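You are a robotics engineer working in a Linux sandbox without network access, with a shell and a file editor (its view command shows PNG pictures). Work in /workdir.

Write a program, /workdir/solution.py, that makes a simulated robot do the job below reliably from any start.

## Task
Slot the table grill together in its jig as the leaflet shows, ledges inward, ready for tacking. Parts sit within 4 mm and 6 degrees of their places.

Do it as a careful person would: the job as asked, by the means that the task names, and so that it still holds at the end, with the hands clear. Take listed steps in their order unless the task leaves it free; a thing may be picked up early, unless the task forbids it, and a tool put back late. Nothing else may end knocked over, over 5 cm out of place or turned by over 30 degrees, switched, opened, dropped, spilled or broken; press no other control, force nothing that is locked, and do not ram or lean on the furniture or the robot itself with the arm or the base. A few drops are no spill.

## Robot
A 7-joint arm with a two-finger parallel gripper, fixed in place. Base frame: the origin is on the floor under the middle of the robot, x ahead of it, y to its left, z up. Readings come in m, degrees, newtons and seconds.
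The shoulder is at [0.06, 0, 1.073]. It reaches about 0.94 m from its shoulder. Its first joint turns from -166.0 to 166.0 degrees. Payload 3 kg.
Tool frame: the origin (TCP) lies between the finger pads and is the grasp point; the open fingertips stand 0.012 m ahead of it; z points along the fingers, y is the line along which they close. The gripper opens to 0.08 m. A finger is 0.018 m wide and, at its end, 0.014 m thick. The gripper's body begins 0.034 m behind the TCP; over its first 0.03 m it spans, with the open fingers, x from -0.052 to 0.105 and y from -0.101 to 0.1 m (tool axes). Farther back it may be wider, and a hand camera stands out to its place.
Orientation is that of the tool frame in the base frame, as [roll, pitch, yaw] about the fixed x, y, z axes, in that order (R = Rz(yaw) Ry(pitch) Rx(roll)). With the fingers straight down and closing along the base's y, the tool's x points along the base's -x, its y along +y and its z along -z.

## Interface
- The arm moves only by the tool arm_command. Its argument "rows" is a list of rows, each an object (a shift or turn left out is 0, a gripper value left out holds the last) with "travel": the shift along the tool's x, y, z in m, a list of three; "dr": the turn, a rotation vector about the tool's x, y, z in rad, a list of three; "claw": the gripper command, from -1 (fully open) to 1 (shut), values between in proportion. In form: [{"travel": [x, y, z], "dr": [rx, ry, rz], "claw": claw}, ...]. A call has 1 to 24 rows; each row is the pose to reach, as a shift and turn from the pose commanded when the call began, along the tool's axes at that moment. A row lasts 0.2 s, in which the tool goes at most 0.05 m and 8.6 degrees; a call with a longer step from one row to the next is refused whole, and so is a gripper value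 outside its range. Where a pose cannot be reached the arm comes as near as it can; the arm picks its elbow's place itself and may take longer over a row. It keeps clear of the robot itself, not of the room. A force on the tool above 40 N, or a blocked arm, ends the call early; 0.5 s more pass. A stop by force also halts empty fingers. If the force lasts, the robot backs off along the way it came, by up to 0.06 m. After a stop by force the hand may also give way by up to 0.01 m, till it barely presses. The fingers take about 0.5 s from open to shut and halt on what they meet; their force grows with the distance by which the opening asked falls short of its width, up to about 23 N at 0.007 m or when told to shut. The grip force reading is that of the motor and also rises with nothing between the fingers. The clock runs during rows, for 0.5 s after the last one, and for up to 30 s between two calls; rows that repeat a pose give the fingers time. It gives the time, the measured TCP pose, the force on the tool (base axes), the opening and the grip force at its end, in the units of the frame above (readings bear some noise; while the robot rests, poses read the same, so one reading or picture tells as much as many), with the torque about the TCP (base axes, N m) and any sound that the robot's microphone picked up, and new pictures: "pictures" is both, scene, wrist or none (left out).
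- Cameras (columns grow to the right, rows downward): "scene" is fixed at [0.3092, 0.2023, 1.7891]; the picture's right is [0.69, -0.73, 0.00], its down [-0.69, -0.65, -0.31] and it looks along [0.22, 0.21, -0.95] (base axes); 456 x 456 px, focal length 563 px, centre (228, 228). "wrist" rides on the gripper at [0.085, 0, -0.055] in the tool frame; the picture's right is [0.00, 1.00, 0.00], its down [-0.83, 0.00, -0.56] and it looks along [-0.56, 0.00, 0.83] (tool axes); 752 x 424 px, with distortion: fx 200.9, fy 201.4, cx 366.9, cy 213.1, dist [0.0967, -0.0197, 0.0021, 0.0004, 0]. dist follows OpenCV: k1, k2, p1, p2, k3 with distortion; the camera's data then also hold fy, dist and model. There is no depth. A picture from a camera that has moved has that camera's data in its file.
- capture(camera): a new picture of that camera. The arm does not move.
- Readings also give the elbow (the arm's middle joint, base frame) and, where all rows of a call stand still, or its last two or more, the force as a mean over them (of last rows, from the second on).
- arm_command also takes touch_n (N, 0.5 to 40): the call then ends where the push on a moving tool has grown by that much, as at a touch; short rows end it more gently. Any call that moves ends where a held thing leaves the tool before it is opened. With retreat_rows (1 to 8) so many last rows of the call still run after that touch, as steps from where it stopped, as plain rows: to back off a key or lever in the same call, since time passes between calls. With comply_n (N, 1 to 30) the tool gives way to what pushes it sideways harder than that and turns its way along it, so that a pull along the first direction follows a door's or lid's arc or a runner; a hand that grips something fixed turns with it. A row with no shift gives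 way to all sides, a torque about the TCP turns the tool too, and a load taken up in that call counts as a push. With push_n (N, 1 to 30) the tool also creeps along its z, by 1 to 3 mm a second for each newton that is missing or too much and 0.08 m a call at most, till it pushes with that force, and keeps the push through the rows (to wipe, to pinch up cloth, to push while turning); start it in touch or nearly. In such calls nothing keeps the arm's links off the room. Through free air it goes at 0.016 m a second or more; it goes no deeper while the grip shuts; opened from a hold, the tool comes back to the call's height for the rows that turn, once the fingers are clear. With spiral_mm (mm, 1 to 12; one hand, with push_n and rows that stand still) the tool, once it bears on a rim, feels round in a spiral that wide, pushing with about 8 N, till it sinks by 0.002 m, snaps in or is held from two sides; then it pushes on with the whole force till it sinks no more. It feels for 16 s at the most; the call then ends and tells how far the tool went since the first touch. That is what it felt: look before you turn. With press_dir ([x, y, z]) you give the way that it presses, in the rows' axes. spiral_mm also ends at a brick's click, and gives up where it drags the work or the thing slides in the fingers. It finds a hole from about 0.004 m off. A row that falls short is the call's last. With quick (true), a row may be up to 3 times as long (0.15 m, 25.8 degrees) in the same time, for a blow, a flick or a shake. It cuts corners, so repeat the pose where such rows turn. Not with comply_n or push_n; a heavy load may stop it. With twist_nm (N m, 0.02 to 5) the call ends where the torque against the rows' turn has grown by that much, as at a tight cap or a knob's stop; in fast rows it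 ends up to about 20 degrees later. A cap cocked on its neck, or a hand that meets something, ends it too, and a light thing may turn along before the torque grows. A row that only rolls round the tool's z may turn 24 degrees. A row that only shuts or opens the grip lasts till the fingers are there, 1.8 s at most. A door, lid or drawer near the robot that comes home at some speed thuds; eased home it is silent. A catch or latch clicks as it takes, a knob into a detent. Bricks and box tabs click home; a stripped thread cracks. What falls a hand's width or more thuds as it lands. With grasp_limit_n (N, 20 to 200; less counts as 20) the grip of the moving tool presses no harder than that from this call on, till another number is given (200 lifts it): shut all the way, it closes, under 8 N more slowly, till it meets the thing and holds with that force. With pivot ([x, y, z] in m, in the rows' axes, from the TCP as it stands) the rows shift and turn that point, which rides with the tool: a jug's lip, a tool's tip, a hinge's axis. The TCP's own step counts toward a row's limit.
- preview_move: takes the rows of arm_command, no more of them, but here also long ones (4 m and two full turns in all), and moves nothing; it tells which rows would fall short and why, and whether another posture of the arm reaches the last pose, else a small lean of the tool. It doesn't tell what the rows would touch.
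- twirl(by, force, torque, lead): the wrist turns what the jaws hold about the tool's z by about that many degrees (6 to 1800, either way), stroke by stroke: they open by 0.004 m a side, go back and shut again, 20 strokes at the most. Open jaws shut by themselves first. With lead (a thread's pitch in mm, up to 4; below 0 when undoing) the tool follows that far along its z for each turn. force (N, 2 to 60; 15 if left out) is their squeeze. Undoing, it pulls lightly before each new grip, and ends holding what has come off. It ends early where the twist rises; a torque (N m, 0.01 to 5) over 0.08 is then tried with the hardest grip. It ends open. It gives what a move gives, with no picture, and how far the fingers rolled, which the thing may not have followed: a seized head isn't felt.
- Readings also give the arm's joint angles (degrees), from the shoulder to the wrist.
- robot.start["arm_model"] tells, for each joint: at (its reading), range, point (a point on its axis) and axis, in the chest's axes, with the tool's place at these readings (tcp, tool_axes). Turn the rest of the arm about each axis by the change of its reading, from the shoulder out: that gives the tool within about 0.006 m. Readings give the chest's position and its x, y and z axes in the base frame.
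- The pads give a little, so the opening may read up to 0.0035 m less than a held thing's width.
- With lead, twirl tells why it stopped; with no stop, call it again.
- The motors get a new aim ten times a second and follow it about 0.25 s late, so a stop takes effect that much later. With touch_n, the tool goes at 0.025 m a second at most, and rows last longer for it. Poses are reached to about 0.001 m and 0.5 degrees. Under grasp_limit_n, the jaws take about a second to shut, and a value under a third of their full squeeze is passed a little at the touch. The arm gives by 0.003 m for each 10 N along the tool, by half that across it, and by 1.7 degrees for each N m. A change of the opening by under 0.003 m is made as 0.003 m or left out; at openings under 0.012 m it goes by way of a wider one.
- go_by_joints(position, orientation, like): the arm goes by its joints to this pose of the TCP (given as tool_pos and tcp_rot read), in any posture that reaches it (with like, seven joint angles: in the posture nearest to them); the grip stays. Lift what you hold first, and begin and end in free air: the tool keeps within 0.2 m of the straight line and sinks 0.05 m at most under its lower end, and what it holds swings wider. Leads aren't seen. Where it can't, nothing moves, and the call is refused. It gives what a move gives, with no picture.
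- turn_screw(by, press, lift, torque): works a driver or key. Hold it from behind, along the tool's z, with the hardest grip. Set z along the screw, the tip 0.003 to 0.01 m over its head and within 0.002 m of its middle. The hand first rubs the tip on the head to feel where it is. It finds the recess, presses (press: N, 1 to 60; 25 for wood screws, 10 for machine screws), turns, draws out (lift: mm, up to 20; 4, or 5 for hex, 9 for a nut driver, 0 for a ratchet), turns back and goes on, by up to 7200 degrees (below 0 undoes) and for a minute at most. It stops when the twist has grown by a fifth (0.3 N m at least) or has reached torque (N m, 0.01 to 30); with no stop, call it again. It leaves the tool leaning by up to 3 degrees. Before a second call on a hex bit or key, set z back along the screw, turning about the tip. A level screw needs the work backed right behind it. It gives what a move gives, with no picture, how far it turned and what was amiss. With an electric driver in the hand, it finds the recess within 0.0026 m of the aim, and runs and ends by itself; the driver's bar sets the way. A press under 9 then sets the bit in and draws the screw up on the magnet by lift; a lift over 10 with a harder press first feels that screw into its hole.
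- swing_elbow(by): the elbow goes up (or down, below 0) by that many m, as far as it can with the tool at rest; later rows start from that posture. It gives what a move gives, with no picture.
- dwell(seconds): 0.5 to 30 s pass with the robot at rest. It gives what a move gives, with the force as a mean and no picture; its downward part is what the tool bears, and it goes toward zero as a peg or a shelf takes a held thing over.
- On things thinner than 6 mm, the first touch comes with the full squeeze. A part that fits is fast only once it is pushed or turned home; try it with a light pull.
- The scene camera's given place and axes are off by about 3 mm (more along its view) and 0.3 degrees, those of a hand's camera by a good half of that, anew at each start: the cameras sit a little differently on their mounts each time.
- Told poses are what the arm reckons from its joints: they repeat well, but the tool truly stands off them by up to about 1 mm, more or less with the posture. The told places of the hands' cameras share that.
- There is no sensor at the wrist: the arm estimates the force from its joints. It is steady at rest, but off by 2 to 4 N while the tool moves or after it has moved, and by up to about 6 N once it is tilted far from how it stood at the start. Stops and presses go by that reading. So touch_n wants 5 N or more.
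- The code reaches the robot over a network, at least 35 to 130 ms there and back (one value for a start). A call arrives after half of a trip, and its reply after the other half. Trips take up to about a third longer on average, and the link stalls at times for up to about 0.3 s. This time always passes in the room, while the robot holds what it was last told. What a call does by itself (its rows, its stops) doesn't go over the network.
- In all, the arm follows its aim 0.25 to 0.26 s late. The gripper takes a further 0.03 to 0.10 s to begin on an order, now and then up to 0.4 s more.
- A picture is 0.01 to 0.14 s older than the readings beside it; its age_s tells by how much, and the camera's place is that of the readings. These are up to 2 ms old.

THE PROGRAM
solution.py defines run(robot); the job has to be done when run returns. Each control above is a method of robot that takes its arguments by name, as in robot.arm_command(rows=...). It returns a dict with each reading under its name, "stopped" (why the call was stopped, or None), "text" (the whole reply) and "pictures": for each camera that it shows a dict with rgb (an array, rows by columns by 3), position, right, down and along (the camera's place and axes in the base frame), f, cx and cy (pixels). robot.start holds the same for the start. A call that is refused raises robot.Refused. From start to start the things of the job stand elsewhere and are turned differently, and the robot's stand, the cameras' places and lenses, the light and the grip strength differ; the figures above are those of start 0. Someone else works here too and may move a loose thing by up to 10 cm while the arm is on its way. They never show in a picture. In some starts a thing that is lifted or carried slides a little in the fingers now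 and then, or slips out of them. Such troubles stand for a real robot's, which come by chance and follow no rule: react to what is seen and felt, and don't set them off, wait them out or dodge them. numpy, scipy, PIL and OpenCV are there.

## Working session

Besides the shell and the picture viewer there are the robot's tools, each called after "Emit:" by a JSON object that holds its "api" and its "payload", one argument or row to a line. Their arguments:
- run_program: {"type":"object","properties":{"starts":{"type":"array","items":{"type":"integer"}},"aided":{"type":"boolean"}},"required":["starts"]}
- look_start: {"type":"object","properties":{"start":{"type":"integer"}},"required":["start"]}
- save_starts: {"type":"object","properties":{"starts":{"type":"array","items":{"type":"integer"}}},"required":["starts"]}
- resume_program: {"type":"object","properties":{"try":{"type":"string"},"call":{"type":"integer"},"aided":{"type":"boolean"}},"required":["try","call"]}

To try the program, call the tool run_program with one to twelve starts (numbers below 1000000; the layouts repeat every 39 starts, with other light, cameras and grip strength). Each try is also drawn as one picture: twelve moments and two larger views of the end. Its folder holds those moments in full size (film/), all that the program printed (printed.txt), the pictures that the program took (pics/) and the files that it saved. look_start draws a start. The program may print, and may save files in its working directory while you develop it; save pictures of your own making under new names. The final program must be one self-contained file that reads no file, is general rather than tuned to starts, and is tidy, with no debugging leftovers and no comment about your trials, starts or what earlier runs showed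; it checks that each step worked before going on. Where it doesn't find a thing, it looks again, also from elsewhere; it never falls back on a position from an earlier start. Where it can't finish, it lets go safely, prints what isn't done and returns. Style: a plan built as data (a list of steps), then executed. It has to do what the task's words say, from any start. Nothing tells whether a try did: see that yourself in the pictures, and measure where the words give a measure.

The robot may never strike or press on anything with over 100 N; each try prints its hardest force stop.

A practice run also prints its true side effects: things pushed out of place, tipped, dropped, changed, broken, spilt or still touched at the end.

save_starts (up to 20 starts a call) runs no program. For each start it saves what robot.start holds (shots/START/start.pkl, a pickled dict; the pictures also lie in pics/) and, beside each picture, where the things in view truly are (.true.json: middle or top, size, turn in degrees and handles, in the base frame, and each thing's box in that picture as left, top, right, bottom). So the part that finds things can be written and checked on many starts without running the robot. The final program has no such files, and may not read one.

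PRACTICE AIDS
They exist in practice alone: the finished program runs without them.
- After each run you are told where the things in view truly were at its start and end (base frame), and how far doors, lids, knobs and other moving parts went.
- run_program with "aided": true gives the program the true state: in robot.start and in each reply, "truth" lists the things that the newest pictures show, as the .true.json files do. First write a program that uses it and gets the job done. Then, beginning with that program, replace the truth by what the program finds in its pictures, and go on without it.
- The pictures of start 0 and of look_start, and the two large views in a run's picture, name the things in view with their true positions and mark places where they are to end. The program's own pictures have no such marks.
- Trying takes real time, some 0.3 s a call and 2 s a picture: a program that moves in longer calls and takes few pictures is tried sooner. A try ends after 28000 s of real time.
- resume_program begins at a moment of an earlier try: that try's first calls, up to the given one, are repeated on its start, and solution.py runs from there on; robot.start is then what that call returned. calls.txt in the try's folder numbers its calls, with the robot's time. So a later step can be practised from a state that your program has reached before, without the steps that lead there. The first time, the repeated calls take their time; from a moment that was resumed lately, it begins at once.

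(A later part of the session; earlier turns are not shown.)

```bash
cd /workdir; cat src/10_geometry.py; cat dev/t_log.py dev/t_drop.py dev/d.py dev/S.sh dev/L.sh
```

```text
"""Slot a table grill together in its jig.

Lengths are in mm, angles in degrees, poses are 4 x 4 matrices. The bench frame has its origin on
the bench under the middle of the jig, x away from the robot, y to the left and z up.
"""
import itertools
from collections import Counter
from collections.abc import Callable
from contextlib import suppress
from dataclasses import dataclass
from functools import cache, cached_property

import cv2
import numpy as np
from numpy.linalg import inv, norm
from scipy import ndimage
from scipy.spatial import cKDTree
from scipy.spatial.transform import Rotation


class Trouble(Exception):
    """A step did not go as planned."""


# ---------------------------------------------------------------- geometry

def placed(at, axes):
    T = np.eye(4)
    T[:3, :3], T[:3, 3] = axes, at
    return T


def pose(at=(0, 0, 0), yaw=0, pitch=0, roll=0):
    return placed(at, Rotation.from_euler('ZYX', [yaw, pitch, roll], degrees=True).as_matrix())


def nudge(step):
    """The pose for a shift and a rotation vector."""
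    return placed(step[:3], Rotation.from_rotvec(np.radians(step[3:])).as_matrix())


def offset(A, B):
    """Shift and rotation vector from A to B, in the axes of A."""
    T = inv(A) @ B
    return np.r_[T[:3, 3], np.degrees(Rotation.from_matrix(T[:3, :3]).as_rotvec())]


def apply(T, points):
    return np.asarray(points, float) @ T[:3, :3].T + T[:3, 3]


def shifted(T, x=0, y=0, z=0):
    return placed(T[:3, 3] + (x, y, z), T[:3, :3])


def heading(v):
    return np.degrees(np.arctan2(v[1], v[0]))


def unit(v):
    return v / np.maximum(norm(v, axis=-1, keepdims=True), 1e-12)


def span(half, step):
    count = int(round(half / step))
    return np.arange(-count, count + 1) * step


def lattice(x=(0,), y=(0,), z=(0,), rx=(0,), ry=(0,), rz=(0,)):
    return np.array(list(itertools.product(x, y, z, rx, ry, rz)), float)


DOWN = np.diag([-1., 1., -1., 1.])


def hand(at, yaw=0, pitch=0, roll=0):
    """A tool pose with the fingers down, leant about the tool's own axes."""
    return pose(at, yaw) @ DOWN @ pose(pitch=pitch, roll=roll)


def lifted(flat, plane, level):
    """Points of a plane ('yz', 'xz' or 'xy') at a level along the third axis."""
    return np.insert(np.array(flat, float), ('yz', 'xz', 'xy').index(plane), level, 1)


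def triangulate(polygon):
    def area(a, b, c):
        (ax, ay), (bx, by), (cx, cy) = polygon[a], polygon[b], polygon[c]
        return (bx - ax) * (cy - ay) - (by - ay) * (cx - ax)

    left, triangles = list(range(len(polygon))), []
    while len(left) > 2:
        for a, b, c in zip(left[-1:] + left, left, left[1:] + left[:1]):
            if area(a, b, c) > 0 and all(min(area(a, b, m), area(b, c, m), area(c, a, m)) < 0
                                         for m in left if m not in (a, b, c)):
                break
        triangles.append([a, b, c])
        left.remove(b)
    return triangles


class Shape:
    """A solid of prisms and cylinders: edges to match in pictures, faces that hide and collide."""

    def __init__(self, creases=False):
        self.edges, self.faces, self.cylinders, self.creases = [], [], [], creases

    def prism(self, polygon, plane, limits, sharp=True):
        """Each edge is kept as its two ends and the normals of the two faces that meet in it."""
        polygon = np.array(polygon, float)
        if cv2.contourArea(polygon.astype(np.float32), True) < 0:
            polygon = polygon[::-1]
        low, high = (lifted(polygon, plane, level) for level in sorted(limits))
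        walls = lifted(unit(polygon - np.roll(polygon, 1, 0))[:, ::-1] * (1, -1), plane, 0)
        top = unit(high[0] - low[0])
        for i in range(len(polygon)):
            self.faces += [(low[i - 1], low[i], high[i]), (low[i - 1], high[i], high[i - 1])]
            if sharp:
                self.edges += [(low[i - 1], low[i], walls[i], -top), (high[i - 1], high[i], walls[i], top),
                               (low[i - 1], high[i - 1], walls[i - 1], walls[i])]
        for corners in triangulate(polygon):
            self.faces += [low[corners], high[corners]]
        return self

    def box(self, x, y, z, sharp=True):
        return self.prism([(x[0], y[0]), (x[1], y[0]), (x[1], y[1]), (x[0], y[1])], 'xy', z, sharp)

    def ring(self, centre, radius, plane, level, facing=1):
        """A round edge on a face that looks along the plane's axis (facing 1) or against it (-1)."""
        turn = np.linspace(0, 2 * np.pi, 13)
        spokes = np.c_[np.cos(turn), np.sin(turn)]
        points, walls = lifted(centre + 1.02 * abs(radius) * spokes, plane, level), lifted(spokes, plane, 0)
        top = lifted([(0, 0)], plane, facing)[0]
        self.edges += [(points[i], points[i + 1], (walls[i] + walls[i + 1]) * radius, top) for i in range(12)]
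        return self

    def cylinder(self, centre, radius, plane, limits):
        turn = np.arange(12) * np.pi / 6
        self.prism(centre + 0.97 * radius * np.c_[np.cos(turn), np.sin(turn)], plane, limits, False)
        self.cylinders.append((*(lifted([centre], plane, level)[0] for level in limits), radius))
        return self

    @cached_property
    def edge_table(self):
        return np.array(self.edges)

    def lines(self, eye):
        """The outlines as they are seen from the eye, and the creases if they show on this shape."""
        edges = self.edge_table
        facing = (np.sum((eye - edges[:, :1]) * edges[:, 2:], 2) > 0).sum(1)
        lines = list(edges[(facing == 1) | (facing == 2) & self.creases, :2])
        for a, b, radius in self.cylinders:
            axis = unit(b - a)
            away = eye - a - (eye - a) @ axis * axis
            cos = min(radius / norm(away), 1)
            for side in (1, -1):
                out = radius * (cos * unit(away) + side * np.sqrt(1 - cos ** 2) * np.cross(axis, unit(away)))
                lines.append((a + out, b + out))
        return np.array(lines)

    @cached_property
    def mesh(self):
        return np.array(self.faces)

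    @cached_property
    def cloud(self):
        """Points spread over the surface, at most a few mm apart."""
        points = []
        for face in self.mesh:
            count = int(norm(face - np.roll(face, 1, 0), axis=1).max() / 2.5) + 2
            a, b = np.triu_indices(count)
            points.append(np.c_[a, b - a, count - 1 - b] / (count - 1) @ face)
        points = np.vstack(points)
        points = points[np.argsort(-norm(points - points.mean(0), axis=1))]
        return points[np.unique(np.round(points / 2.5), axis=0, return_index=True)[1]]

    @cached_property
    def middle(self):
        return self.cloud.mean(0)


@dataclass(eq=False)
class Thing:
    shape: Shape
    pose: np.ndarray
    score: float = 0.

    @property
    def at(self):
        return self.pose[:3, 3]

    @property
    def middle(self):
        return apply(self.pose, self.shape.middle)

    @property
    def mesh(self):
        return apply(self.pose, self.shape.mesh)

    @property
    def cloud(self):
        return apply(self.pose, self.shape.cloud)


# ---------------------------------------------------------------- the drawings

SLITS = (-68.5, -25.5, 25.5, 68.5)


def mirrored(half):
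    return half + [(-x, z) for x, z in half[::-1]]


def draw_jig():
    shape = Shape().box((-95, 95), (-115, 115), (0, 8))
    for x, y in itertools.product((1, -1), (80, -80)):
        for side in (1, -1):
            jaw = [(14, 8), (1.75, 8), (1.75, 19), (3.75, 22), (14, 22)]
            shape.prism([(y + side * a, z) for a, z in jaw], 'yz', (x * 52.4, x * 78.4))
        stop = [(87.9, 8), (78.4, 8), (78.4, 19), (80.4, 22), (87.9, 22)]
        shape.prism([(x * a, z) for a, z in stop], 'xz', (y - 14, y + 14))
        shape.box((x * 77, x * 89), (y / 2 - 6, y / 2 + 6), (8, 14), False)
    return shape


def draw_end_plate():
    half = [(30, 28), (46, 0), (75.5, 0), (78, 2.5), (78, 105), (63.8, 105), (61.8, 102), (61.8, 70),
            (58.2, 70), (58.2, 102), (56.2, 105), (17, 105), (15.5, 103.5), (15.5, 95)]
    return Shape(creases=True).prism(mirrored(half), 'xz', (-1.5, 1.5)).box((-35, 35), (1.5, 13.5), (42, 45))


def draw_side_plate():
    half = [(76.2, 0), (78.2, 3), (78.2, 30), (81.8, 30), (81.8, 3), (83.8, 0), (96, 0), (100, 4), (100, 65)]
    notch = [(6.4, 65), (5.4, 63), (5.4, 56)]
    half += [(at + x, z) for at in (56, 28) for x, z in mirrored(notch)] + notch
    return Shape(creases=True).prism(mirrored(half), 'xz', (-1.5, 1.5))


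def draw_charcoal_plate():
    shape = Shape().box((-76.3, 76.3), (-56.3, 56.3), (0, 3))
    for x, y in itertools.product(span(59.1, 19.7), (-39.6, -19.8, 19.8, 39.6)):
        shape.ring((x, y), -4.2, 'xy', 3)
    return shape.prism(mirrored([(28, 3), (23, 28)]), 'xz', (-2, 2))


def draw_rod():
    shape = Shape().cylinder((0, 0), 5, 'yz', (-75, 75))
    return shape.ring((0, 0), 4.6, 'yz', -75, -1).ring((0, 0), 4.6, 'yz', 75)


def draw_handle():
    shape = Shape(creases=True).prism(mirrored([(1.75, 14), (1.75, 2), (3.25, 0), (6, 0), (6, 24)]), 'xz', (-15, 15))
    shape.cylinder((44, 11), 11, 'xz', (-35, 35))
    for side in (1, -1):
        shape.cylinder((side * 10, 12), 2.5, 'yz', (6, 33)).ring((44, 11), 10, 'xz', side * 35, side)
    return shape


def draw_plate_rack():
    slit = [(-3.6, 28), (-1.9, 25), (-1.9, 6), (1.9, 6), (1.9, 25), (3.6, 28)]
    rail = [(-82.5, 0), (-82.5, 28)] + [(at + y, z) for at in SLITS for y, z in slit] + [(82.5, 28), (82.5, 0)]
    shape = Shape(creases=True).prism(rail, 'yz', (50, 70)).prism(rail, 'yz', (-70, -50))
    return shape.box((-50, 50), (-56, -42), (0, 5)).box((-50, 50), (42, 56), (0, 5))


def draw_rod_rack():
    notches = [(at + y, z) for at in span(80, 40) for y, z in ((-6.5, 20), (-6.5, 15), (6.5, 15), (6.5, 20))]
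    rail = [(-91.5, 0), (-91.5, 20)] + notches + [(91.5, 20), (91.5, 0)]
    return Shape().prism(rail, 'yz', (49, 61)).prism(rail, 'yz', (-61, -49)).box((-49, 49), (-10, 10), (0, 8))


def draw_fingers(gap):
    shape = Shape()
    finger = [(-1, 13), (16, 13), (17, -8), (32, -24), (34, -40), (10, -40), (7, -12), (-1, -12)]
    for side in (1, -1):
        shape.prism([(side * (gap / 2 + y), z) for y, z in finger], 'yz', (-11, 11), False)
    return shape


JIG, PLATE_RACK, ROD_RACK = draw_jig(), draw_plate_rack(), draw_rod_rack()
END, SIDE, CHARCOAL = draw_end_plate(), draw_side_plate(), draw_charcoal_plate()
ROD, HANDLE = draw_rod(), draw_handle()
FIXTURES, PLATES = (JIG, PLATE_RACK, ROD_RACK), (END, SIDE)




# ======== development tail
import pickle,time,functools,traceback
np.set_printoptions(suppress=True,precision=1,linewidth=190)
LOG=[]; VIEWS=[]; STACK=[]; STATE={}
def pack(v):
    return dict(png=cv2.imencode('.png',v.rgb)[1],camera=v.camera,tool=v.tool,gap=v.gap,pic=dict(f=v.focal[0],fy=v.focal[1],cx=v.centre[0],cy=v.centre[1],dist=v.distortion))
SHAPES=dict(JIG=JIG,END=END,SIDE=SIDE,CHARCOAL=CHARCOAL,ROD=ROD,HANDLE=HANDLE,ROD_RACK=ROD_RACK,PLATE_RACK=PLATE_RACK)
def sname(sh): return next(k for k,v in SHAPES.items() if v is sh)
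def fp(T): return '('+' '.join(f'{v:.1f}' for v in T[:3,3])+' | '+' '.join(f'{v:.1f}' for v in Rotation.from_matrix(T[:3,:3]).as_euler('ZYX',degrees=True))+')'
def ft(T): return 'tool'+fp(T@DOWN)
def fmt(a):
    if isinstance(a,Thing): return f'{sname(a.shape)}{fp(a.pose)}s{a.score:.2f}'
    if isinstance(a,Grasp): return f'G{fp(a.pose@DOWN)} o{a.opening:.0f} w{a.width} a{a.askew} c{a.cost:.1f}'
    if isinstance(a,np.ndarray) and a.shape==(4,4): return fp(a)
    if isinstance(a,(list,tuple)): return '['+', '.join(fmt(x) for x in a)+']'
    if isinstance(a,View): return f'v{getattr(a,"n","?")}'
    if isinstance(a,(float,np.floating)): return f'{a:.2f}'
    if isinstance(a,Room): return 'room'
    return str(a)
def log(*a):
    job=STATE.get('job'); LOG.append(f"{job.arm.reading['t'] if job else 0:6.1f} c{STATE.get('calls',0):<4d}"+' '*len(STACK)+' '.join(str(x) for x in a))
def things_of(job):
    f=lambda L:[(sname(t.shape),t.pose.copy(),t.score) for t in L]
    return dict(fixtures=f(job.fixtures),loose=f(job.loose),fitted=[(job.places.index(p),t.pose.copy()) for p,t in job.fitted.items()],held=f([job.held]) if job.held else None)
def wrap(cls,name,enter=True,after=None):
    if not hasattr(cls,name): return
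    old=getattr(cls,name)
    @functools.wraps(old)
    def new(self,*a,**k):
        if enter: log(name,*map(fmt,a),*(f'{x}={fmt(y)}' for x,y in k.items()))
        STACK.append(name); t0=time.process_time()
        try: r=old(self,*a,**k)
        except Exception as e:
            STACK.pop(); log(name,'!!',type(e).__name__,e); raise
        STACK.pop(); dt=time.process_time()-t0
        if r is not None or after or dt>3: log(name,*([] if enter else map(fmt,a)),'->',fmt(r),after(self,*a) if after else '',f'cpu {dt:.0f}' if dt>3 else '')
        return r
    setattr(cls,name,new)
_init=Job.__init__
def init(self,*a,**k): _init(self,*a,**k); STATE['job']=self
Job.__init__=init
_look=Arm.look
def look(self,*a,**k):
    v=_look(self,*a,**k); v.n=len(VIEWS); job=STATE['job']
    VIEWS.append(dict(pack(v),stack=list(STACK),t=self.reading['t'],truth=self.reading.get('truth'),frame=self.frame.copy(),mount=self.mount.copy(),clutter=job.clutter,first_clutter=job.first_clutter,lost=[(sname(t.shape),t.pose) for t in job.lost],**things_of(job)))
    log('look',v.n,ft(v.tool),f'gap {v.gap:.1f}'); return v
Arm.look=look
_cmd=Arm.command
def cmd(self,rows,**o):
    _cmd(self,rows,**o); STATE['calls']=STATE.get('calls',0)+1; r=self.reading
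    if r['stopped'] or 'sound' in r['text'] or 'heard' in r['text']: log('   STOP',(r['stopped'] or '').replace('the force on the tool changed by as much as was asked','touch').split(';')[0],ft(self.tool),'F',r['wrist_force'],f'gap {self.gap:.1f}',[l for l in r['text'].split('\n') if 'sound' in l or 'heard' in l])
    elif STATE.get('verbose',1) and not o.get('pictures'): log('   .',len(rows),ft(self.tool),'F',r['wrist_force'],f"gap {self.gap:.1f} {r['grasp_force']}N J",[int(j) for j in r['joint angles']])
Arm.command=cmd
for n in 'measure_jig survey clear_jig fit take pick put hover lay_aside recover lower mesh_side_plate release check locate feel_to line_up check_grill withdraw push dip_charcoal_plate plan_push set_down'.split(): wrap(Job,n)
wrap(Job,'take_stock',False,lambda j,v:'\n'+'\n'.join('              '+fmt(t) for t in j.things))
def true_held(j):
    C={'grill rod':(ROD,(0,0,0)),'grill handle':(HANDLE,(24.5,0,12)),'charcoal plate':(CHARCOAL,(0,0,14)),'end plate':(END,(0,6,52.5)),'side plate':(SIDE,(0,0,32.5))}
    for t in j.arm.reading.get('truth') or []:
        if t['name'] in C and C[t['name']][0] is j.held.shape:
            e=apply(inv(j.arm.told),np.array(t['centre'])*1000)-apply(j.held.pose,C[t['name']][1])
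            if norm(e)<30: return f"true-seen {e} tilt {t['tilt']}"
    return ''
wrap(Job,'read_grip',False,lambda j,*a:fmt(j.held)+' '+true_held(j))
wrap(Job,'inspect',False,lambda j,p,*a:"OK" if p in j.fitted else "NO")
wrap(Job,'plan_grasp',False) if 0 else None
_strays=strays
def strays(views,shape,*a):
    r=_strays(views,shape,*a); log('strays',sname(shape),a[0],fmt(sorted(r,key=lambda t:-t.score)[:3])); return r
_re=Arm.raise_elbow
def re_(self):
    r=self.reading; _re(self)
    if r is not self.reading: STATE['calls']+=1; log('elbow',r['joint angles'],'->',self.reading['joint angles'],self.reading['stopped'],ft(self.tool),'lag',round(self.lag,1))
Arm.raise_elbow=re_
for st in PLAN:
    if hasattr(Job,st.action.__name__): st.action=getattr(Job,st.action.__name__)
_run=run
def run(robot):
    t0=time.process_time()
    try: _run(robot)
    except Exception: print(traceback.format_exc()[-700:])
    job=STATE['job']; print('time',job.arm.reading['t'],'cpu',round(time.process_time()-t0),'views',len(VIEWS),'calls',STATE.get('calls'))
    open('log.txt','w').write('\n'.join(LOG))
    pickle.dump(dict(views=VIEWS,frame=job.arm.frame,mount=job.arm.mount,clutter=job.clutter,bench=job.bench),open('views.pkl','wb'))

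# ======== deliberate drops
DROPS=__DROPS__
_go=Arm.go
def go(self,path,gap=None):
    job=STATE['job']
    if 'rng' not in STATE:
        STATE['rng']=rng=np.random.default_rng(int(self.robot.start['pictures']['scene']['rgb'][::7,::7].sum()))
        STATE['todo']=[list(d) for d in DROPS[rng.integers(len(DROPS))]]
    if job.held and STACK and STACK[-1]=='hover' and len(path)>3:
        for d in STATE['todo']:
            if d[0]==sname(job.held.shape) and d[1]==sum(p.shape is job.held.shape for p in job.fitted) and 'fit' in STACK and 'lay_aside' not in STACK:
                STATE['todo'].remove(d); i=int(STATE['rng'].integers(2,len(path)))
                first=max(0,i-20)
                if first: self.follow(path[:first])
                steps=[offset(self.commanded,s) for s in path[first:i+2]]
                rows=[{'travel':(s[:3]/1000).tolist(),'dr':np.radians(s[3:]).tolist(),**({'claw':1-min(80,job.grasp.width+9)/40} if k+first>=i else {})} for k,s in enumerate(steps)]
                self.command(rows); self.aim=self.told
                print('DROP',d,fp(path[i]@job.held.pose)); log('DROP',d,fp(path[i]@job.held.pose))
                self.holding=0; raise Slipped('dropped on purpose')
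    _go(self,path,gap)
Arm.go=go
import sys,pickle,glob,time,os; sys.path.insert(0,'/workdir/dev')
from prog import *
import prog
np.set_printoptions(suppress=True,precision=2,linewidth=190)
def unpack(d):
    return View(dict(d['pic'],rgb=cv2.imdecode(d['png'],1)),d['camera'],d['tool'],d['gap'])
def survey(s):
    d=pickle.load(open(sorted(glob.glob(f'/workdir/runs/*_start{s}/survey.pkl'))[-1],'rb')); d['views']=[unpack(v) for v in d['views']]
    j,m=calibrate(d['views'][:7],np.eye(4)); d['frame']=d['frame']@j.pose; d['mount']=m
    for v in d['views']: v.tool=inv(j.pose)@v.tool; v.camera=v.tool@m
    return d
def overlay(view,things,others=(),K=2,crop=True,size=(900,600),gain=1.3):
    im=cv2.convertScaleAbs(cv2.resize(view.rgb[:,:,::-1],None,fx=K,fy=K,interpolation=cv2.INTER_CUBIC),alpha=gain); all_=[]
    for t in things:
        X,D=view.outline(t,[o for o in others if o is not t])
        if not len(X): continue
        w=view.match(X,D,1.5)[1]; uv=view.project(X)[0]; all_.append(uv)
        for q,ww in zip(uv,w): cv2.circle(im,tuple(np.round((q+0.5)*K-0.5).astype(int).tolist()),max(1,K//2),(0,255,0) if ww>0.3 else (0,0,255),-1)
    if crop and all_:
        uv=np.vstack(all_); lo=np.maximum(uv.min(0)-15,0).astype(int)*K; hi=(uv.max(0)+15).astype(int)*K; im=im[lo[1]:hi[1],lo[0]:hi[0]]
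    return fitin(im,size)
def fitin(im,size):
    k=min(size[0]/im.shape[1],size[1]/im.shape[0]); im=cv2.resize(im,None,fx=k,fy=k,interpolation=cv2.INTER_AREA); c=np.zeros((size[1],size[0],3),np.uint8); c[:im.shape[0],:im.shape[1]]=im[:size[1],:size[0]]; return c
def show(ims,n=2,name='a'):
    ims=list(ims)
    while len(ims)%n: ims.append(0*ims[0])
    cv2.imwrite(f'/workdir/v/{name}.png',np.vstack([np.hstack(ims[i:i+n]) for i in range(0,len(ims),n)]))
NAMES={'grill rod':(ROD,(0,0,0)),'grill handle':(HANDLE,(24.5,0,12)),'charcoal plate':(CHARCOAL,(0,0,14)),'end plate':(END,(0,6,52.5)),'side plate':(SIDE,(0,0,32.5))}
def truth_of(d,shape):
    out=[]
    for t in d['truth']:
        if t['name'] in NAMES and NAMES[t['name']][0] is shape: out.append(inv(d['frame'])@pose(np.array(t['centre'])*1000,t.get('yaw',0))@pose(-np.array(NAMES[t['name']][1])))
    return out
def report(d,shape,things):
    TT=truth_of(d,shape); out=[]
    for t in things:
        e=min((offset(T,t.pose) for T in TT),key=lambda e:norm(e[:3]),default=None)
        ok=e is not None and norm(e[:3])<20
        out.append(f"{getattr(t,'strength',0):.2f}/{t.score:.2f}"+(f"[{e[0]:.1f} {e[1]:.1f} {e[2]:.1f} {(heading(t.pose[:,0])-heading(min(TT,key=lambda T:norm(T[:3,3]-t.at))[:,0])+90)%180-90:.1f}]" if ok else f" X({t.at[0]:.0f},{t.at[1]:.0f},{t.at[2]:.0f},{heading(t.pose[:,0]):.0f})"))
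    return f'({len(TT)}) '+'  '.join(out)
class Fake:
    def __init__(s): s.start=pickle.load(open('/workdir/shots/0/start.pkl','rb'))
def job_of(d):
    j=Job(Fake(),[p for _,p in PLACES]); j.arm.frame=d['frame']; j.arm.mount=d['mount']; j.take_stock(d['views']); return j
def planview(j,views,K=1):
    m=Map(views,*BENCH_AREA); im=np.ascontiguousarray(np.clip(m.layer(8)*[120,95,70],0,255).astype(np.uint8)[::-1,::-1,::-1]); top=m.cells[-1,-1]
    px=lambda P:np.round((top-P[:,:2])/CELL).astype(int)
    for z,c in ((21,(0,255,0)),(45,(0,255,255)),(61,(0,128,255)),(101,(0,0,255))):
        q=px(j.clutter[j.clutter[:,2]==z]); im[q[:,0],q[:,1]]=c
    for t in j.things: cv2.polylines(im,[cv2.convexHull(px(t.cloud)[:,::-1].astype(np.int32))],True,(255,0,255))
    cv2.polylines(im,[px(j.bench)[:,::-1].astype(np.int32)],True,(255,255,0))
    return im
SHAPES=dict(JIG=JIG,END=END,SIDE=SIDE,CHARCOAL=CHARCOAL,ROD=ROD,HANDLE=HANDLE,ROD_RACK=ROD_RACK,PLATE_RACK=PLATE_RACK)
def sname(sh): return next(k for k,v in SHAPES.items() if v is sh)
def fp(T): return '('+' '.join(f'{v:.1f}' for v in T[:3,3])+' | '+' '.join(f'{v:.1f}' for v in Rotation.from_matrix(T[:3,:3]).as_euler('ZYX',degrees=True))+')'
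def fmt(a): return f'{sname(a.shape)}{fp(a.pose)}s{a.score:.2f}' if isinstance(a,Thing) else '['+', '.join(map(fmt,a))+']'
class Run:
    def __init__(s,name):
        s.dir=sorted(glob.glob(f'/workdir/runs/{name}' if '_' in str(name) else f'/workdir/runs/*_start{name}'))[-1]
        s.d=pickle.load(open(s.dir+'/views.pkl','rb')); s.raw=s.d['views']; s.frame=s.d['frame']; s.mount=s.d['mount']
    def view(s,n):
        r=s.raw[n]; v=unpack(r); v.tool=inv(s.frame)@r['frame']@v.tool; v.camera=v.tool@s.mount; return v
    def views(s,ns): return [s.view(n) for n in ns]
    def survey(s):
        n=0
        while n<len(s.raw) and s.raw[n]['stack'][0] in('measure_jig','survey') : n+=1
        return s.views([i for i in range(n) if 'spot_jig' not in s.raw[i]['stack']])
    def things(s,n,kinds=('fixtures','loose','fitted')):
        r=s.raw[n]; out=[]
        for k in kinds: out+=[Thing(PLACES[t[0]][1].shape if k=='fitted' else SHAPES[t[0]],t[1]) for t in r[k]]
        return out
    def held(s,n):
        h=s.raw[n]['held'][0]; return Thing(SHAPES[h[0]],s.view(n).tool@h[1])
    def truth(s,n,shape): return truth_of(dict(truth=s.raw[n]['truth'],frame=s.frame),shape)
    def job(s,n):
        j=Job(Fake(),[p for _,p in PLACES]); j.arm.frame=s.frame; j.arm.mount=s.mount; r=s.raw[n]
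        j.fixtures=s.things(n,['fixtures']); j.loose=s.things(n,['loose']); j.fitted={PLACES[i][1]:Thing(PLACES[i][1].shape,T) for i,T in r['fitted']}
        j.clutter=r.get('clutter',s.d['clutter']); j.bench=s.d['bench']; j.arm.aim=s.frame@s.view(n).tool; return j
#!/bin/bash
# S.sh run pattern lines: short log
awk "/$2/&&!f{f=1} f" /workdir/runs/$1/log.txt | grep -v '  \. \|feel_to\|line_up\| -> True  $\|> None  cpu\| release$\| hover \| check \| locate [A-Z]\| take \| lower \| look [0-9]\|^          \| elbow \|take_stock\|check_grill\| survey$\|plan_push [A-Z]\|^ *[0-9.]* c[0-9]* *\(fit\|take\|put\|locate\|clear_jig\) !!\|OK $' | sed 's/<bound.*//; s/stopped in row/r/' | cut -c1-200 | head -${3:-40}
#!/bin/bash
# L.sh start pattern [lines] [all]: the log of the newest run of a start from the first line that matches
d=$(ls -d /workdir/runs/*_start$1 | tail -1); [ -d /workdir/runs/$1 ] && d=/workdir/runs/$1
if [ -n "$4" ]; then awk "/$2/&&!f{f=1} f" $d/log.txt | cut -c1-190 | head -${3:-40}
else awk "/$2/&&!f{f=1} f" $d/log.txt | grep -v '  \. \|feel_to\|plan_grasp\|line_up\| -> True  $\|> None  cpu\| release$\| hover \| check \| locate [A-Z]\| take \| lower ' | cut -c1-190 | head -${3:-40}; fi
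```

```bash
cd /workdir; cat src/30_find.py
```

```text
# ---------------------------------------------------------------- finding things

BENCH_HEIGHT = 740


def guess_jig(view):
    """The jig's rough pose in the base frame from its four yellow blocks, or None."""
    red, green, blue = cv2.GaussianBlur(view.rgb.astype(np.float32), None, 0.8).transpose(2, 0, 1) + 4
    yellow = (green > 1.9 * blue) & (green > 0.6 * red) & (green < 1.1 * red) & (green > 25)
    rows, columns = np.nonzero(yellow)
    if len(rows) < 50:
        return None
    points = view.ground(rows, columns, BENCH_HEIGHT + 18)[:, :2]
    cells = np.round(points[norm(points, axis=1) < 1000] / 3).astype(int) + 340
    plan = np.zeros((680, 680), np.uint8)
    plan[cells[:, 1], cells[:, 0]] = 1
    plan = cv2.morphologyEx(plan, cv2.MORPH_CLOSE, np.ones((5, 5)))
    stats, middles = cv2.connectedComponentsWithStats(plan)[2:]
    blocks = (middles[(stats[:, 4] > 35) & (stats[:, 4] < 300)] - 340) * 3
    corners = np.array(list(itertools.product((70, -70), (80, -80))), float)
    best, least = None, 30
    for a, b in itertools.permutations(blocks, 2):
        T = pose(np.r_[(a + b) / 2, BENCH_HEIGHT], heading(a - b) - heading(corners[0]))
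        misses = norm(apply(T, np.c_[corners, np.zeros(4)])[:, None, :2] - blocks, axis=2).min(1)
        if misses.sum() < least and T[:2, 0] @ T[:2, 3] > 0:
            best, least = T, misses.sum()
    return best


CELL = 1.5
GLINT_HEIGHT = 2.0
RACK_FLOOR = 6
LEAST_SCORE = 0.17
CARD_SLOPE, CARD_WIDTH = 2.8, 250
LOW_LEVELS = [(2, 0), (8, 22)]
ALL_LEVELS = LOW_LEVELS + [(36, 46), (50, 62), (85, 270)]
ON_BENCH = (8, 8, 0.3, 0.3, 0.3, 5)
STANDING = (8, 5, 1, 3, 1, 3)


def mean(layer, length, width=CELL, x=0, y=0):
    """Means over a box of this length and width that lies (x, y) off each cell."""
    odd = [2 * int(size / CELL / 2) + 1 for size in (width, length)]
    return np.roll(cv2.blur(layer, odd), (-round(x / CELL), -round(y / CELL)), (0, 1))


def bar(layer, length, width, full):
    """How well a light bar of this size along x stands out from both its sides, all along it."""
    smooth = mean(layer, 12)
    sides = [np.min([mean(smooth, CELL, y=side * (width / 2 + k)) for k in (1, 2.5, 4)], 0) for side in (1, -1)]
    ridge = np.clip((mean(smooth, CELL, width / 2) - 1.3 * np.maximum(np.maximum(*sides), 0)) / full, -0.3, 1)
    thirds = [mean(ridge, length / 3, x=k * length / 3) for k in (-1, 0, 1)]
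    return (np.mean(thirds, 0) + np.min(thirds, 0)) / 2


def steel(layer):
    return layer[..., 2] - layer[..., 0]


def redness(layer):
    return 1 - (layer[..., 1] + 0.05) / (layer[..., 0] + 0.05)


def depth_in(outline, points):
    """How far points lie inside a convex outline."""
    inward = unit(np.roll(outline, -1, 0) - outline)[:, ::-1] * (1, -1)
    inward *= np.sign(np.sum(inward * (outline.mean(0) - outline), 1))[:, None]
    return (points @ inward.T - np.sum(inward * outline, 1)).min(-1)


def footprint(points):
    return cv2.convexHull(np.float32(points[:, :2]))[:, 0]


def solidity(views, thing):
    """The share of a thing's surface at which no view shows bare wood."""
    points = thing.cloud[::11]
    through = np.zeros(len(points), bool)
    for view in views:
        pixels, inside = view.project(points)
        columns, rows = np.round(pixels[inside]).astype(int).T
        through[inside] |= cv2.erode(view.bare, np.ones((5, 5)))[rows, columns] > 0
    return 1 - through.mean()


def trace_rod(views, T, others, slack=20):
    """Fit a rod by its light body, for its glints would mislead a fit by single edges."""
    along, across = span(99, 1.5), span(13, 0.5)
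    body = abs(along) < 70
    masks = [view.covered([thing for thing in others if thing.shape not in FIXTURES]) for view in views]
    for reach in (5, 4, 3, 2):
        normal, pull = np.diag([1, 0.05, 0.05, 100, 0.05, 0.05]), np.zeros(6)
        profile, cover = np.zeros(len(along)), np.full(len(along), 1e-3)
        for view, mask in zip(views, masks):
            axis = apply(T, np.outer(along, (1, 0, 0)))
            side = unit(np.cross(T[:3, 0], T[:3, 3] - view.eye))
            pixels, inside = view.project(axis[:, None] + across[:, None] * side)
            pixels = pixels.astype(np.float32)
            inside = (inside & (cv2.remap(mask, pixels, None, cv2.INTER_NEAREST) == 0))[:, 10:-10].all(1)
            tint = cv2.remap(view.tint, pixels, None, cv2.INTER_LINEAR)
            strip = np.sqrt(np.clip(steel(tint), 0.03, 0.8))
            rise = np.roll(strip, -3, 1) - np.roll(strip, 3, 1)
            left, right = np.roll(rise, 10, 1), -np.roll(rise, -10, 1)
            sharpness = inside * (150 / norm(axis - view.eye, axis=1)) ** 2
            ridge = np.minimum(strip[:, 26] - strip[:, 10:17].min(1), strip[:, 26] - strip[:, 36:43].min(1))
            profile, cover = profile + sharpness * np.clip(ridge / 0.2, 0, 1), cover + sharpness
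            for piece in np.array_split(np.flatnonzero(body), 7):
                if inside[piece].all():
                    match = np.sqrt(np.maximum(left[piece].mean(0), 0) * np.maximum(right[piece].mean(0), 0))
                    match = (match * (abs(across) <= reach)) ** 4
                    weight = min(match.max() ** 0.25 / 0.2, 1) * sharpness[piece].mean()
                    row = screw(axis[piece].mean(0)[None], side[None], T)[0]
                    normal += weight * np.outer(row, row)
                    pull += weight * row * (match @ across) / (match.sum() + 1e-12)
        step = np.linalg.solve(normal, pull)
        seen = profile / cover
        shifts = span(slack, 0.25)
        evidence = (seen - np.median(seen[body]) / 2) * (cover > 0.05)
        fits = np.clip((75 - abs(along - shifts[:, None])) / 3 + 0.5, 0, 1) @ evidence
        step[0] = shifts[np.argmax(fits - 0.01 * abs(shifts))]
        T = T @ nudge(step)
    T = shifted(level_rod(T), z=-GLINT_HEIGHT * (len(views) > 1))
    T = shifted(T, z=max(0, 5 - T[2, 3] + 75 * abs(T[2, 0])))
    return Thing(ROD, centre_rod(views, T, others, 9 if slack else 6), seen[body].mean())


def centre_rod(views, T, others=(), reach=9):
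    """Put a rod right along its axis, by where the shading of its body stops at either end."""
    along, turn, shifts = np.arange(62 - reach, 82 + reach, 0.25), np.radians(span(45, 7.5)), span(reach, 0.25)
    total = -1e-3 * abs(shifts)
    for view, end in itertools.product(views, (1, -1)):
        sight = unit(apply(inv(T), view.eye) - (75 * end, 0, 0))
        facing = unit(sight * (0, 1, 1))
        ring = 5 * (np.outer(np.cos(turn), facing) + np.outer(np.sin(turn), np.cross((1, 0, 0), facing)))
        points = apply(T, np.outer(end * along, (1, 0, 0))[:, None] + ring)
        pixels, inside = view.project(points)
        if abs(sight[0]) > 0.75 or not inside[along < 79].all() or any(
                hidden(points[::8, 6], view.eye, thing.mesh).any() for thing in (view.fingers, *others)):
            continue
        strip = np.sqrt(cv2.remap(view.colour, pixels.astype(np.float32), None, cv2.INTER_LINEAR) + 5)
        differs = norm(strip - strip[along < 72 - reach].mean(0), axis=2).mean(1)
        contrast = differs[along > 76].mean()
        on_rod = np.clip(1 - differs / (0.45 * contrast), -1, 0.5) * inside.all(1)
        weight = (norm(pixels[-1, 6] - pixels[0, 6]) / np.ptp(along)) ** 2 * min(contrast / 2.5, 1)
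        total += weight * np.interp(74.3 + end * shifts, along, np.cumsum(on_rod))
    return T @ pose((shifts[np.argmax(total)], 0, 0))


def level_rod(T):
    """The same rod with its y axis level."""
    return pose(T[:3, 3], heading(T[:3, 0]), -np.degrees(np.arcsin(T[2, 0])))


def nearest_views(views, point, count):
    return sorted((view for view in views if view.project(point)[1]), key=lambda view: norm(view.eye - point))[:count]


def apart(parts, things):
    """Of these parts, the surest first, those that are well seen, rest on something and are in nothing else."""
    kept = []
    for part in sorted(parts, key=lambda part: -part.score):
        gaps = cKDTree(np.vstack([thing.cloud for thing in (*things, *kept)])).query(part.cloud[::3])[0]
        twin = any(other.shape is part.shape and cKDTree(other.cloud).query(part.cloud[::9])[0].mean() < 5
                   for other in (*things, *kept))
        rests = part.cloud[:, 2].min() < 30 or gaps.min() < 5
        if part.score > (0.5 if part.shape is ROD else LEAST_SCORE) and rests and not twin and np.mean(gaps < 1.5) < 0.2:
            kept.append(part)
    return kept


def slits(rack):
    """The poses of plates that stand in the rack."""
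    return [rack.pose @ pose((0, y, RACK_FLOOR)) for y in SLITS]


class Map:
    """The bench as seen from above, put together from views for any height."""

    def __init__(self, views, middle, half, known=(), see_through=FIXTURES):
        self.views, self.known, self.layers = views, known, {}
        self.cells = np.dstack(np.meshgrid(*(m + span(h, CELL) for m, h in zip(middle, half)), indexing='ij'))
        self.masks = [view.covered([thing for thing in known if thing.shape not in see_through]) for view in views]

    def samples(self, height):
        """For each view the pixels of the cells at this height, and how much the view counts there."""
        points = np.dstack([self.cells, np.full(self.cells.shape[:2], height)])
        for view, mask in zip(self.views, self.masks):
            pixels, inside = view.project(points)
            pixels = pixels.astype(np.float32)
            inside &= cv2.remap(mask, pixels, None, cv2.INTER_NEAREST) == 0
            sharpness = (200 * (view.eye[2] - height) / np.sum((points - view.eye) ** 2, 2)) ** 4
            yield view, pixels, (inside * sharpness).astype(np.float32)

    def layer(self, height):
        if height not in self.layers:
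            total, weights = np.float32(1e-6), np.float32(1e-6)
            for view, pixels, weight in self.samples(height):
                total = total + cv2.remap(view.tint, pixels, None, cv2.INTER_LINEAR) * weight[..., None]
                weights = weights + weight
            self.layers[height] = total / weights[..., None]
        return self.layers[height]

    def sightings(self, height):
        """The cells at this height through which some view sees bare wood, and those where one sees else."""
        bare = other = False
        for view, pixels, weight in self.samples(height):
            wood = cv2.remap(view.bare, pixels, None, cv2.INTER_NEAREST) > 0
            bare, other = bare | wood & (weight > 0.002), other | ~wood & (weight > 0.0002)
        return bare, other

    def bench(self):
        """The corners of the bench top, to which the jig is bolted square."""
        red, green, blue = self.layer(0).transpose(2, 0, 1)
        wood = (green > 0.55) & (green > 0.9 * red) & (blue < 1.2 * red)
        (near, far), (right, left) = (np.flatnonzero(count > count.max() / 4)[[0, -1]]
                                      for count in (wood.sum(1), wood.sum(0)))
        return self.cells[[near, near, far, far], [right, left, left, right]]

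    def clutter(self, bench, levels):
        """Points on whatever else stands on the bench; levels pairs heights to look at with heights to assume."""
        filled, heights = depth_in(bench, self.cells) > 6, np.zeros(self.cells.shape[:2])
        for rack in (thing for thing in self.known if thing.shape is PLATE_RACK):
            filled &= depth_in(footprint(rack.cloud), self.cells) < -20
        for level, top in levels:
            bare, other = self.sightings(level)
            filled &= ~bare & (other | (level > 20))
            cores = cv2.morphologyEx(filled.astype(np.uint8), cv2.MORPH_OPEN, np.ones((5, 5)))
            filled &= cv2.dilate(cores, np.ones((5, 5) if level < 20 else (1, 1))) > 0
            heights[filled] = top
        for outline in cv2.findContours(np.uint8(heights > 40), cv2.RETR_EXTERNAL, cv2.CHAIN_APPROX_SIMPLE)[0]:
            if CELL * np.ptp(outline[:, 0, 0]) > CARD_WIDTH:
                card = cv2.fillConvexPoly(np.zeros(heights.shape, np.uint8), cv2.convexHull(outline), 1) > 0
                heights[card] = CARD_SLOPE * CELL * np.cumsum(card, 0)[card] + 15
        points = [lifted(self.cells[::2, ::2][heights[::2, ::2] > 0], 'xy', 12)]
        for level in (4, 12, *range(21, 270, 8)):
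            solid = (heights >= level).astype(np.uint8)
            rim = self.cells[solid > cv2.erode(solid, np.ones((3, 3)))]
            points.append(lifted(rim[::1 if level < 25 else 3], 'xy', level))
        return np.vstack(points)

    def sweep(self, feature, respond, heights, turns, least, apart, most):
        """Poses at which respond(), tried at all these heights and turns, peaks above least."""
        shape = self.cells.shape[:2]
        size = int(np.hypot(*shape))
        best, found = np.zeros(shape, np.float32), np.zeros((*shape, 2))
        for height in heights:
            layer = feature(self.layer(height))
            for turn in turns:
                warp = cv2.getRotationMatrix2D((shape[1] / 2, shape[0] / 2), -turn, 1)
                warp[:, 2] += (size - shape[1]) / 2, (size - shape[0]) / 2
                response = cv2.warpAffine(respond(cv2.warpAffine(layer, warp, (size, size))), warp, shape[::-1],
                                          flags=cv2.INTER_LINEAR | cv2.WARP_INVERSE_MAP)
                found[response > best] = height, turn
                best = np.maximum(best, response)
        poses = []
        while best.max() > least and len(poses) < most:
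            cell = np.unravel_index(np.argmax(best), shape)
            poses.append(pose(np.r_[self.cells[cell], found[cell][0]], found[cell][1]))
            best[(abs((self.cells - self.cells[cell]) @ poses[-1][:2, :2]) < apart).all(2)] = 0
        return poses

    def nearest(self, T, count=5):
        return nearest_views(self.views, T[:3, 3], count)

    def settle(self, guesses, steps, spread):
        """The best fit around these guesses, marked down where bare wood shows through steel."""
        views = self.nearest(guesses[0].pose)
        guesses = [better for guess in guesses for better in search(views, guess, steps, self.known)]
        thing = best_fit(views, guesses, spread, self.known, reaches=(3, 2, 1.5))
        if thing.shape is not ROD_RACK:
            thing.score *= np.clip((solidity(views, thing) - 0.55) / 0.25, 0, 1)
        return thing

    def rods(self):
        rods = []
        for T in self.sweep(steel, lambda layer: bar(layer, 150, 10, 0.3), (5, 11, 17, 22), range(0, 180, 3),
                            0.22, (100, 9), 10):
            rod = trace_rod(self.nearest(T, 7), T, [*self.known, *rods])
            if rod.score > 0.5:
                rods.append(rod)
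        return rods

    def handles(self):
        def feature(layer):
            return np.dstack([np.clip((redness(layer) - 0.1) / 0.12, 0, 1), np.clip(steel(layer) / 0.2, 0, 1)])

        def respond(layer):
            red, grey = layer[..., 0].copy(), layer[..., 1].copy()
            ends = mean(red, 14, 10, 44, 46) + mean(red, 14, 10, 44, -46)
            return (mean(red, 16, 66, 44) - ends - mean(red, 6, 66, 25)) * (0.6 + 0.4 * mean(grey, 34, 26, 11))

        steps = lattice(span(6, 1.5), span(6, 1.5), rz=span(9, 3))
        poses = self.sweep(feature, respond, [14], range(0, 360, 6), 0.45, (110, 45), 4)
        return [self.settle([Thing(HANDLE, shifted(T, z=-14))], steps, ON_BENCH) for T in poses]

    def charcoal_plates(self):
        def respond(layer):
            rim = [mean(layer, 140, 6, y=side * 51) - mean(layer, 140, 6, y=side * 62) for side in (1, -1)]
            rim += [mean(layer, 6, 100, side * 71) - mean(layer, 6, 100, side * 82) for side in (1, -1)]
            return np.mean(rim, 0) * mean(layer, 130, 24)

        steps = lattice(span(4.5, 1.5), span(4.5, 1.5), rz=span(4, 1))
        poses = self.sweep(lambda layer: np.clip(steel(layer) / 0.2, 0, 1), respond, [3], range(0, 180, 4),
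                           0.35, (90, 90), 2)
        return [self.settle([Thing(CHARCOAL, shifted(T, z=-3))], steps, ON_BENCH) for T in poses]

    def plate_racks(self):
        """The plate rack, found by the light top edge of a plate that stands in it."""
        plates = []
        for shape in (END, SIDE):
            length, height = np.ptp(shape.cloud, axis=0)[[0, 2]]
            for T in self.sweep(steel, lambda layer: bar(layer, length, 3, 0.15), [RACK_FLOOR + height],
                                range(0, 180, 3), 0.15, (150, 15), 10):
                if solidity(self.nearest(T), Thing(shape, shifted(T, z=-height))) > 0.6:
                    plates.append(self.standing(shape, shifted(T, z=-height)))
        racks = []
        for plate in sorted(plates, key=lambda plate: -plate.score)[:1]:
            for slit in SLITS:
                guess = Thing(PLATE_RACK, pose(apply(plate.pose, (0, -slit, 0)) * (1, 1, 0), heading(plate.pose[:, 0])))
                guess.score = np.mean([max(self.standing(shape, T).score for shape in (END, SIDE)) for T in slits(guess)])
                racks.append(guess)
        return racks

    def standing(self, shape, T):
        steps = lattice(span(36, 1.5), span(3, 1.5), rz=span(1, 1))
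        return self.settle([Thing(shape, T @ pose(yaw=turn)) for turn in (0, 180)[:1 + (shape is END)]], steps, STANDING)

    @cached_property
    def racked_plates(self):
        """For each slit of the rack the plate that fits there best."""
        return [max((self.standing(shape, T) for shape in (END, SIDE)), key=lambda plate: plate.score)
                for rack in self.known if rack.shape is PLATE_RACK for T in slits(rack)]

    def rod_racks(self):
        def respond(layer):
            return np.minimum(*(mean(layer, 9, 175, x) - (mean(layer, 6, 175, x - 12) + mean(layer, 6, 175, x + 12)) / 2
                                for x in (55, -55)))

        steps = lattice(span(4.5, 1.5), span(15, 1.5), rz=span(2, 1))
        poses = self.sweep(lambda layer: np.clip(redness(layer) / 0.1, 0, 1), respond, [17], range(0, 180, 3),
                           0.2, (150, 150), 2)
        return [self.settle([Thing(ROD_RACK, shifted(T, z=-17))], steps, ON_BENCH) for T in poses]

    def find(self, shape):
        """The things of this shape that lie or stand as they are meant to, the surest first."""
        finders = {ROD: self.rods, HANDLE: self.handles, CHARCOAL: self.charcoal_plates, ROD_RACK: self.rod_racks,
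                   PLATE_RACK: self.plate_racks}
        things = finders[shape]() if shape in finders else self.racked_plates
        return sorted((thing for thing in things if thing.shape is shape and thing.score > LEAST_SCORE),
                      key=lambda thing: -thing.score)
```

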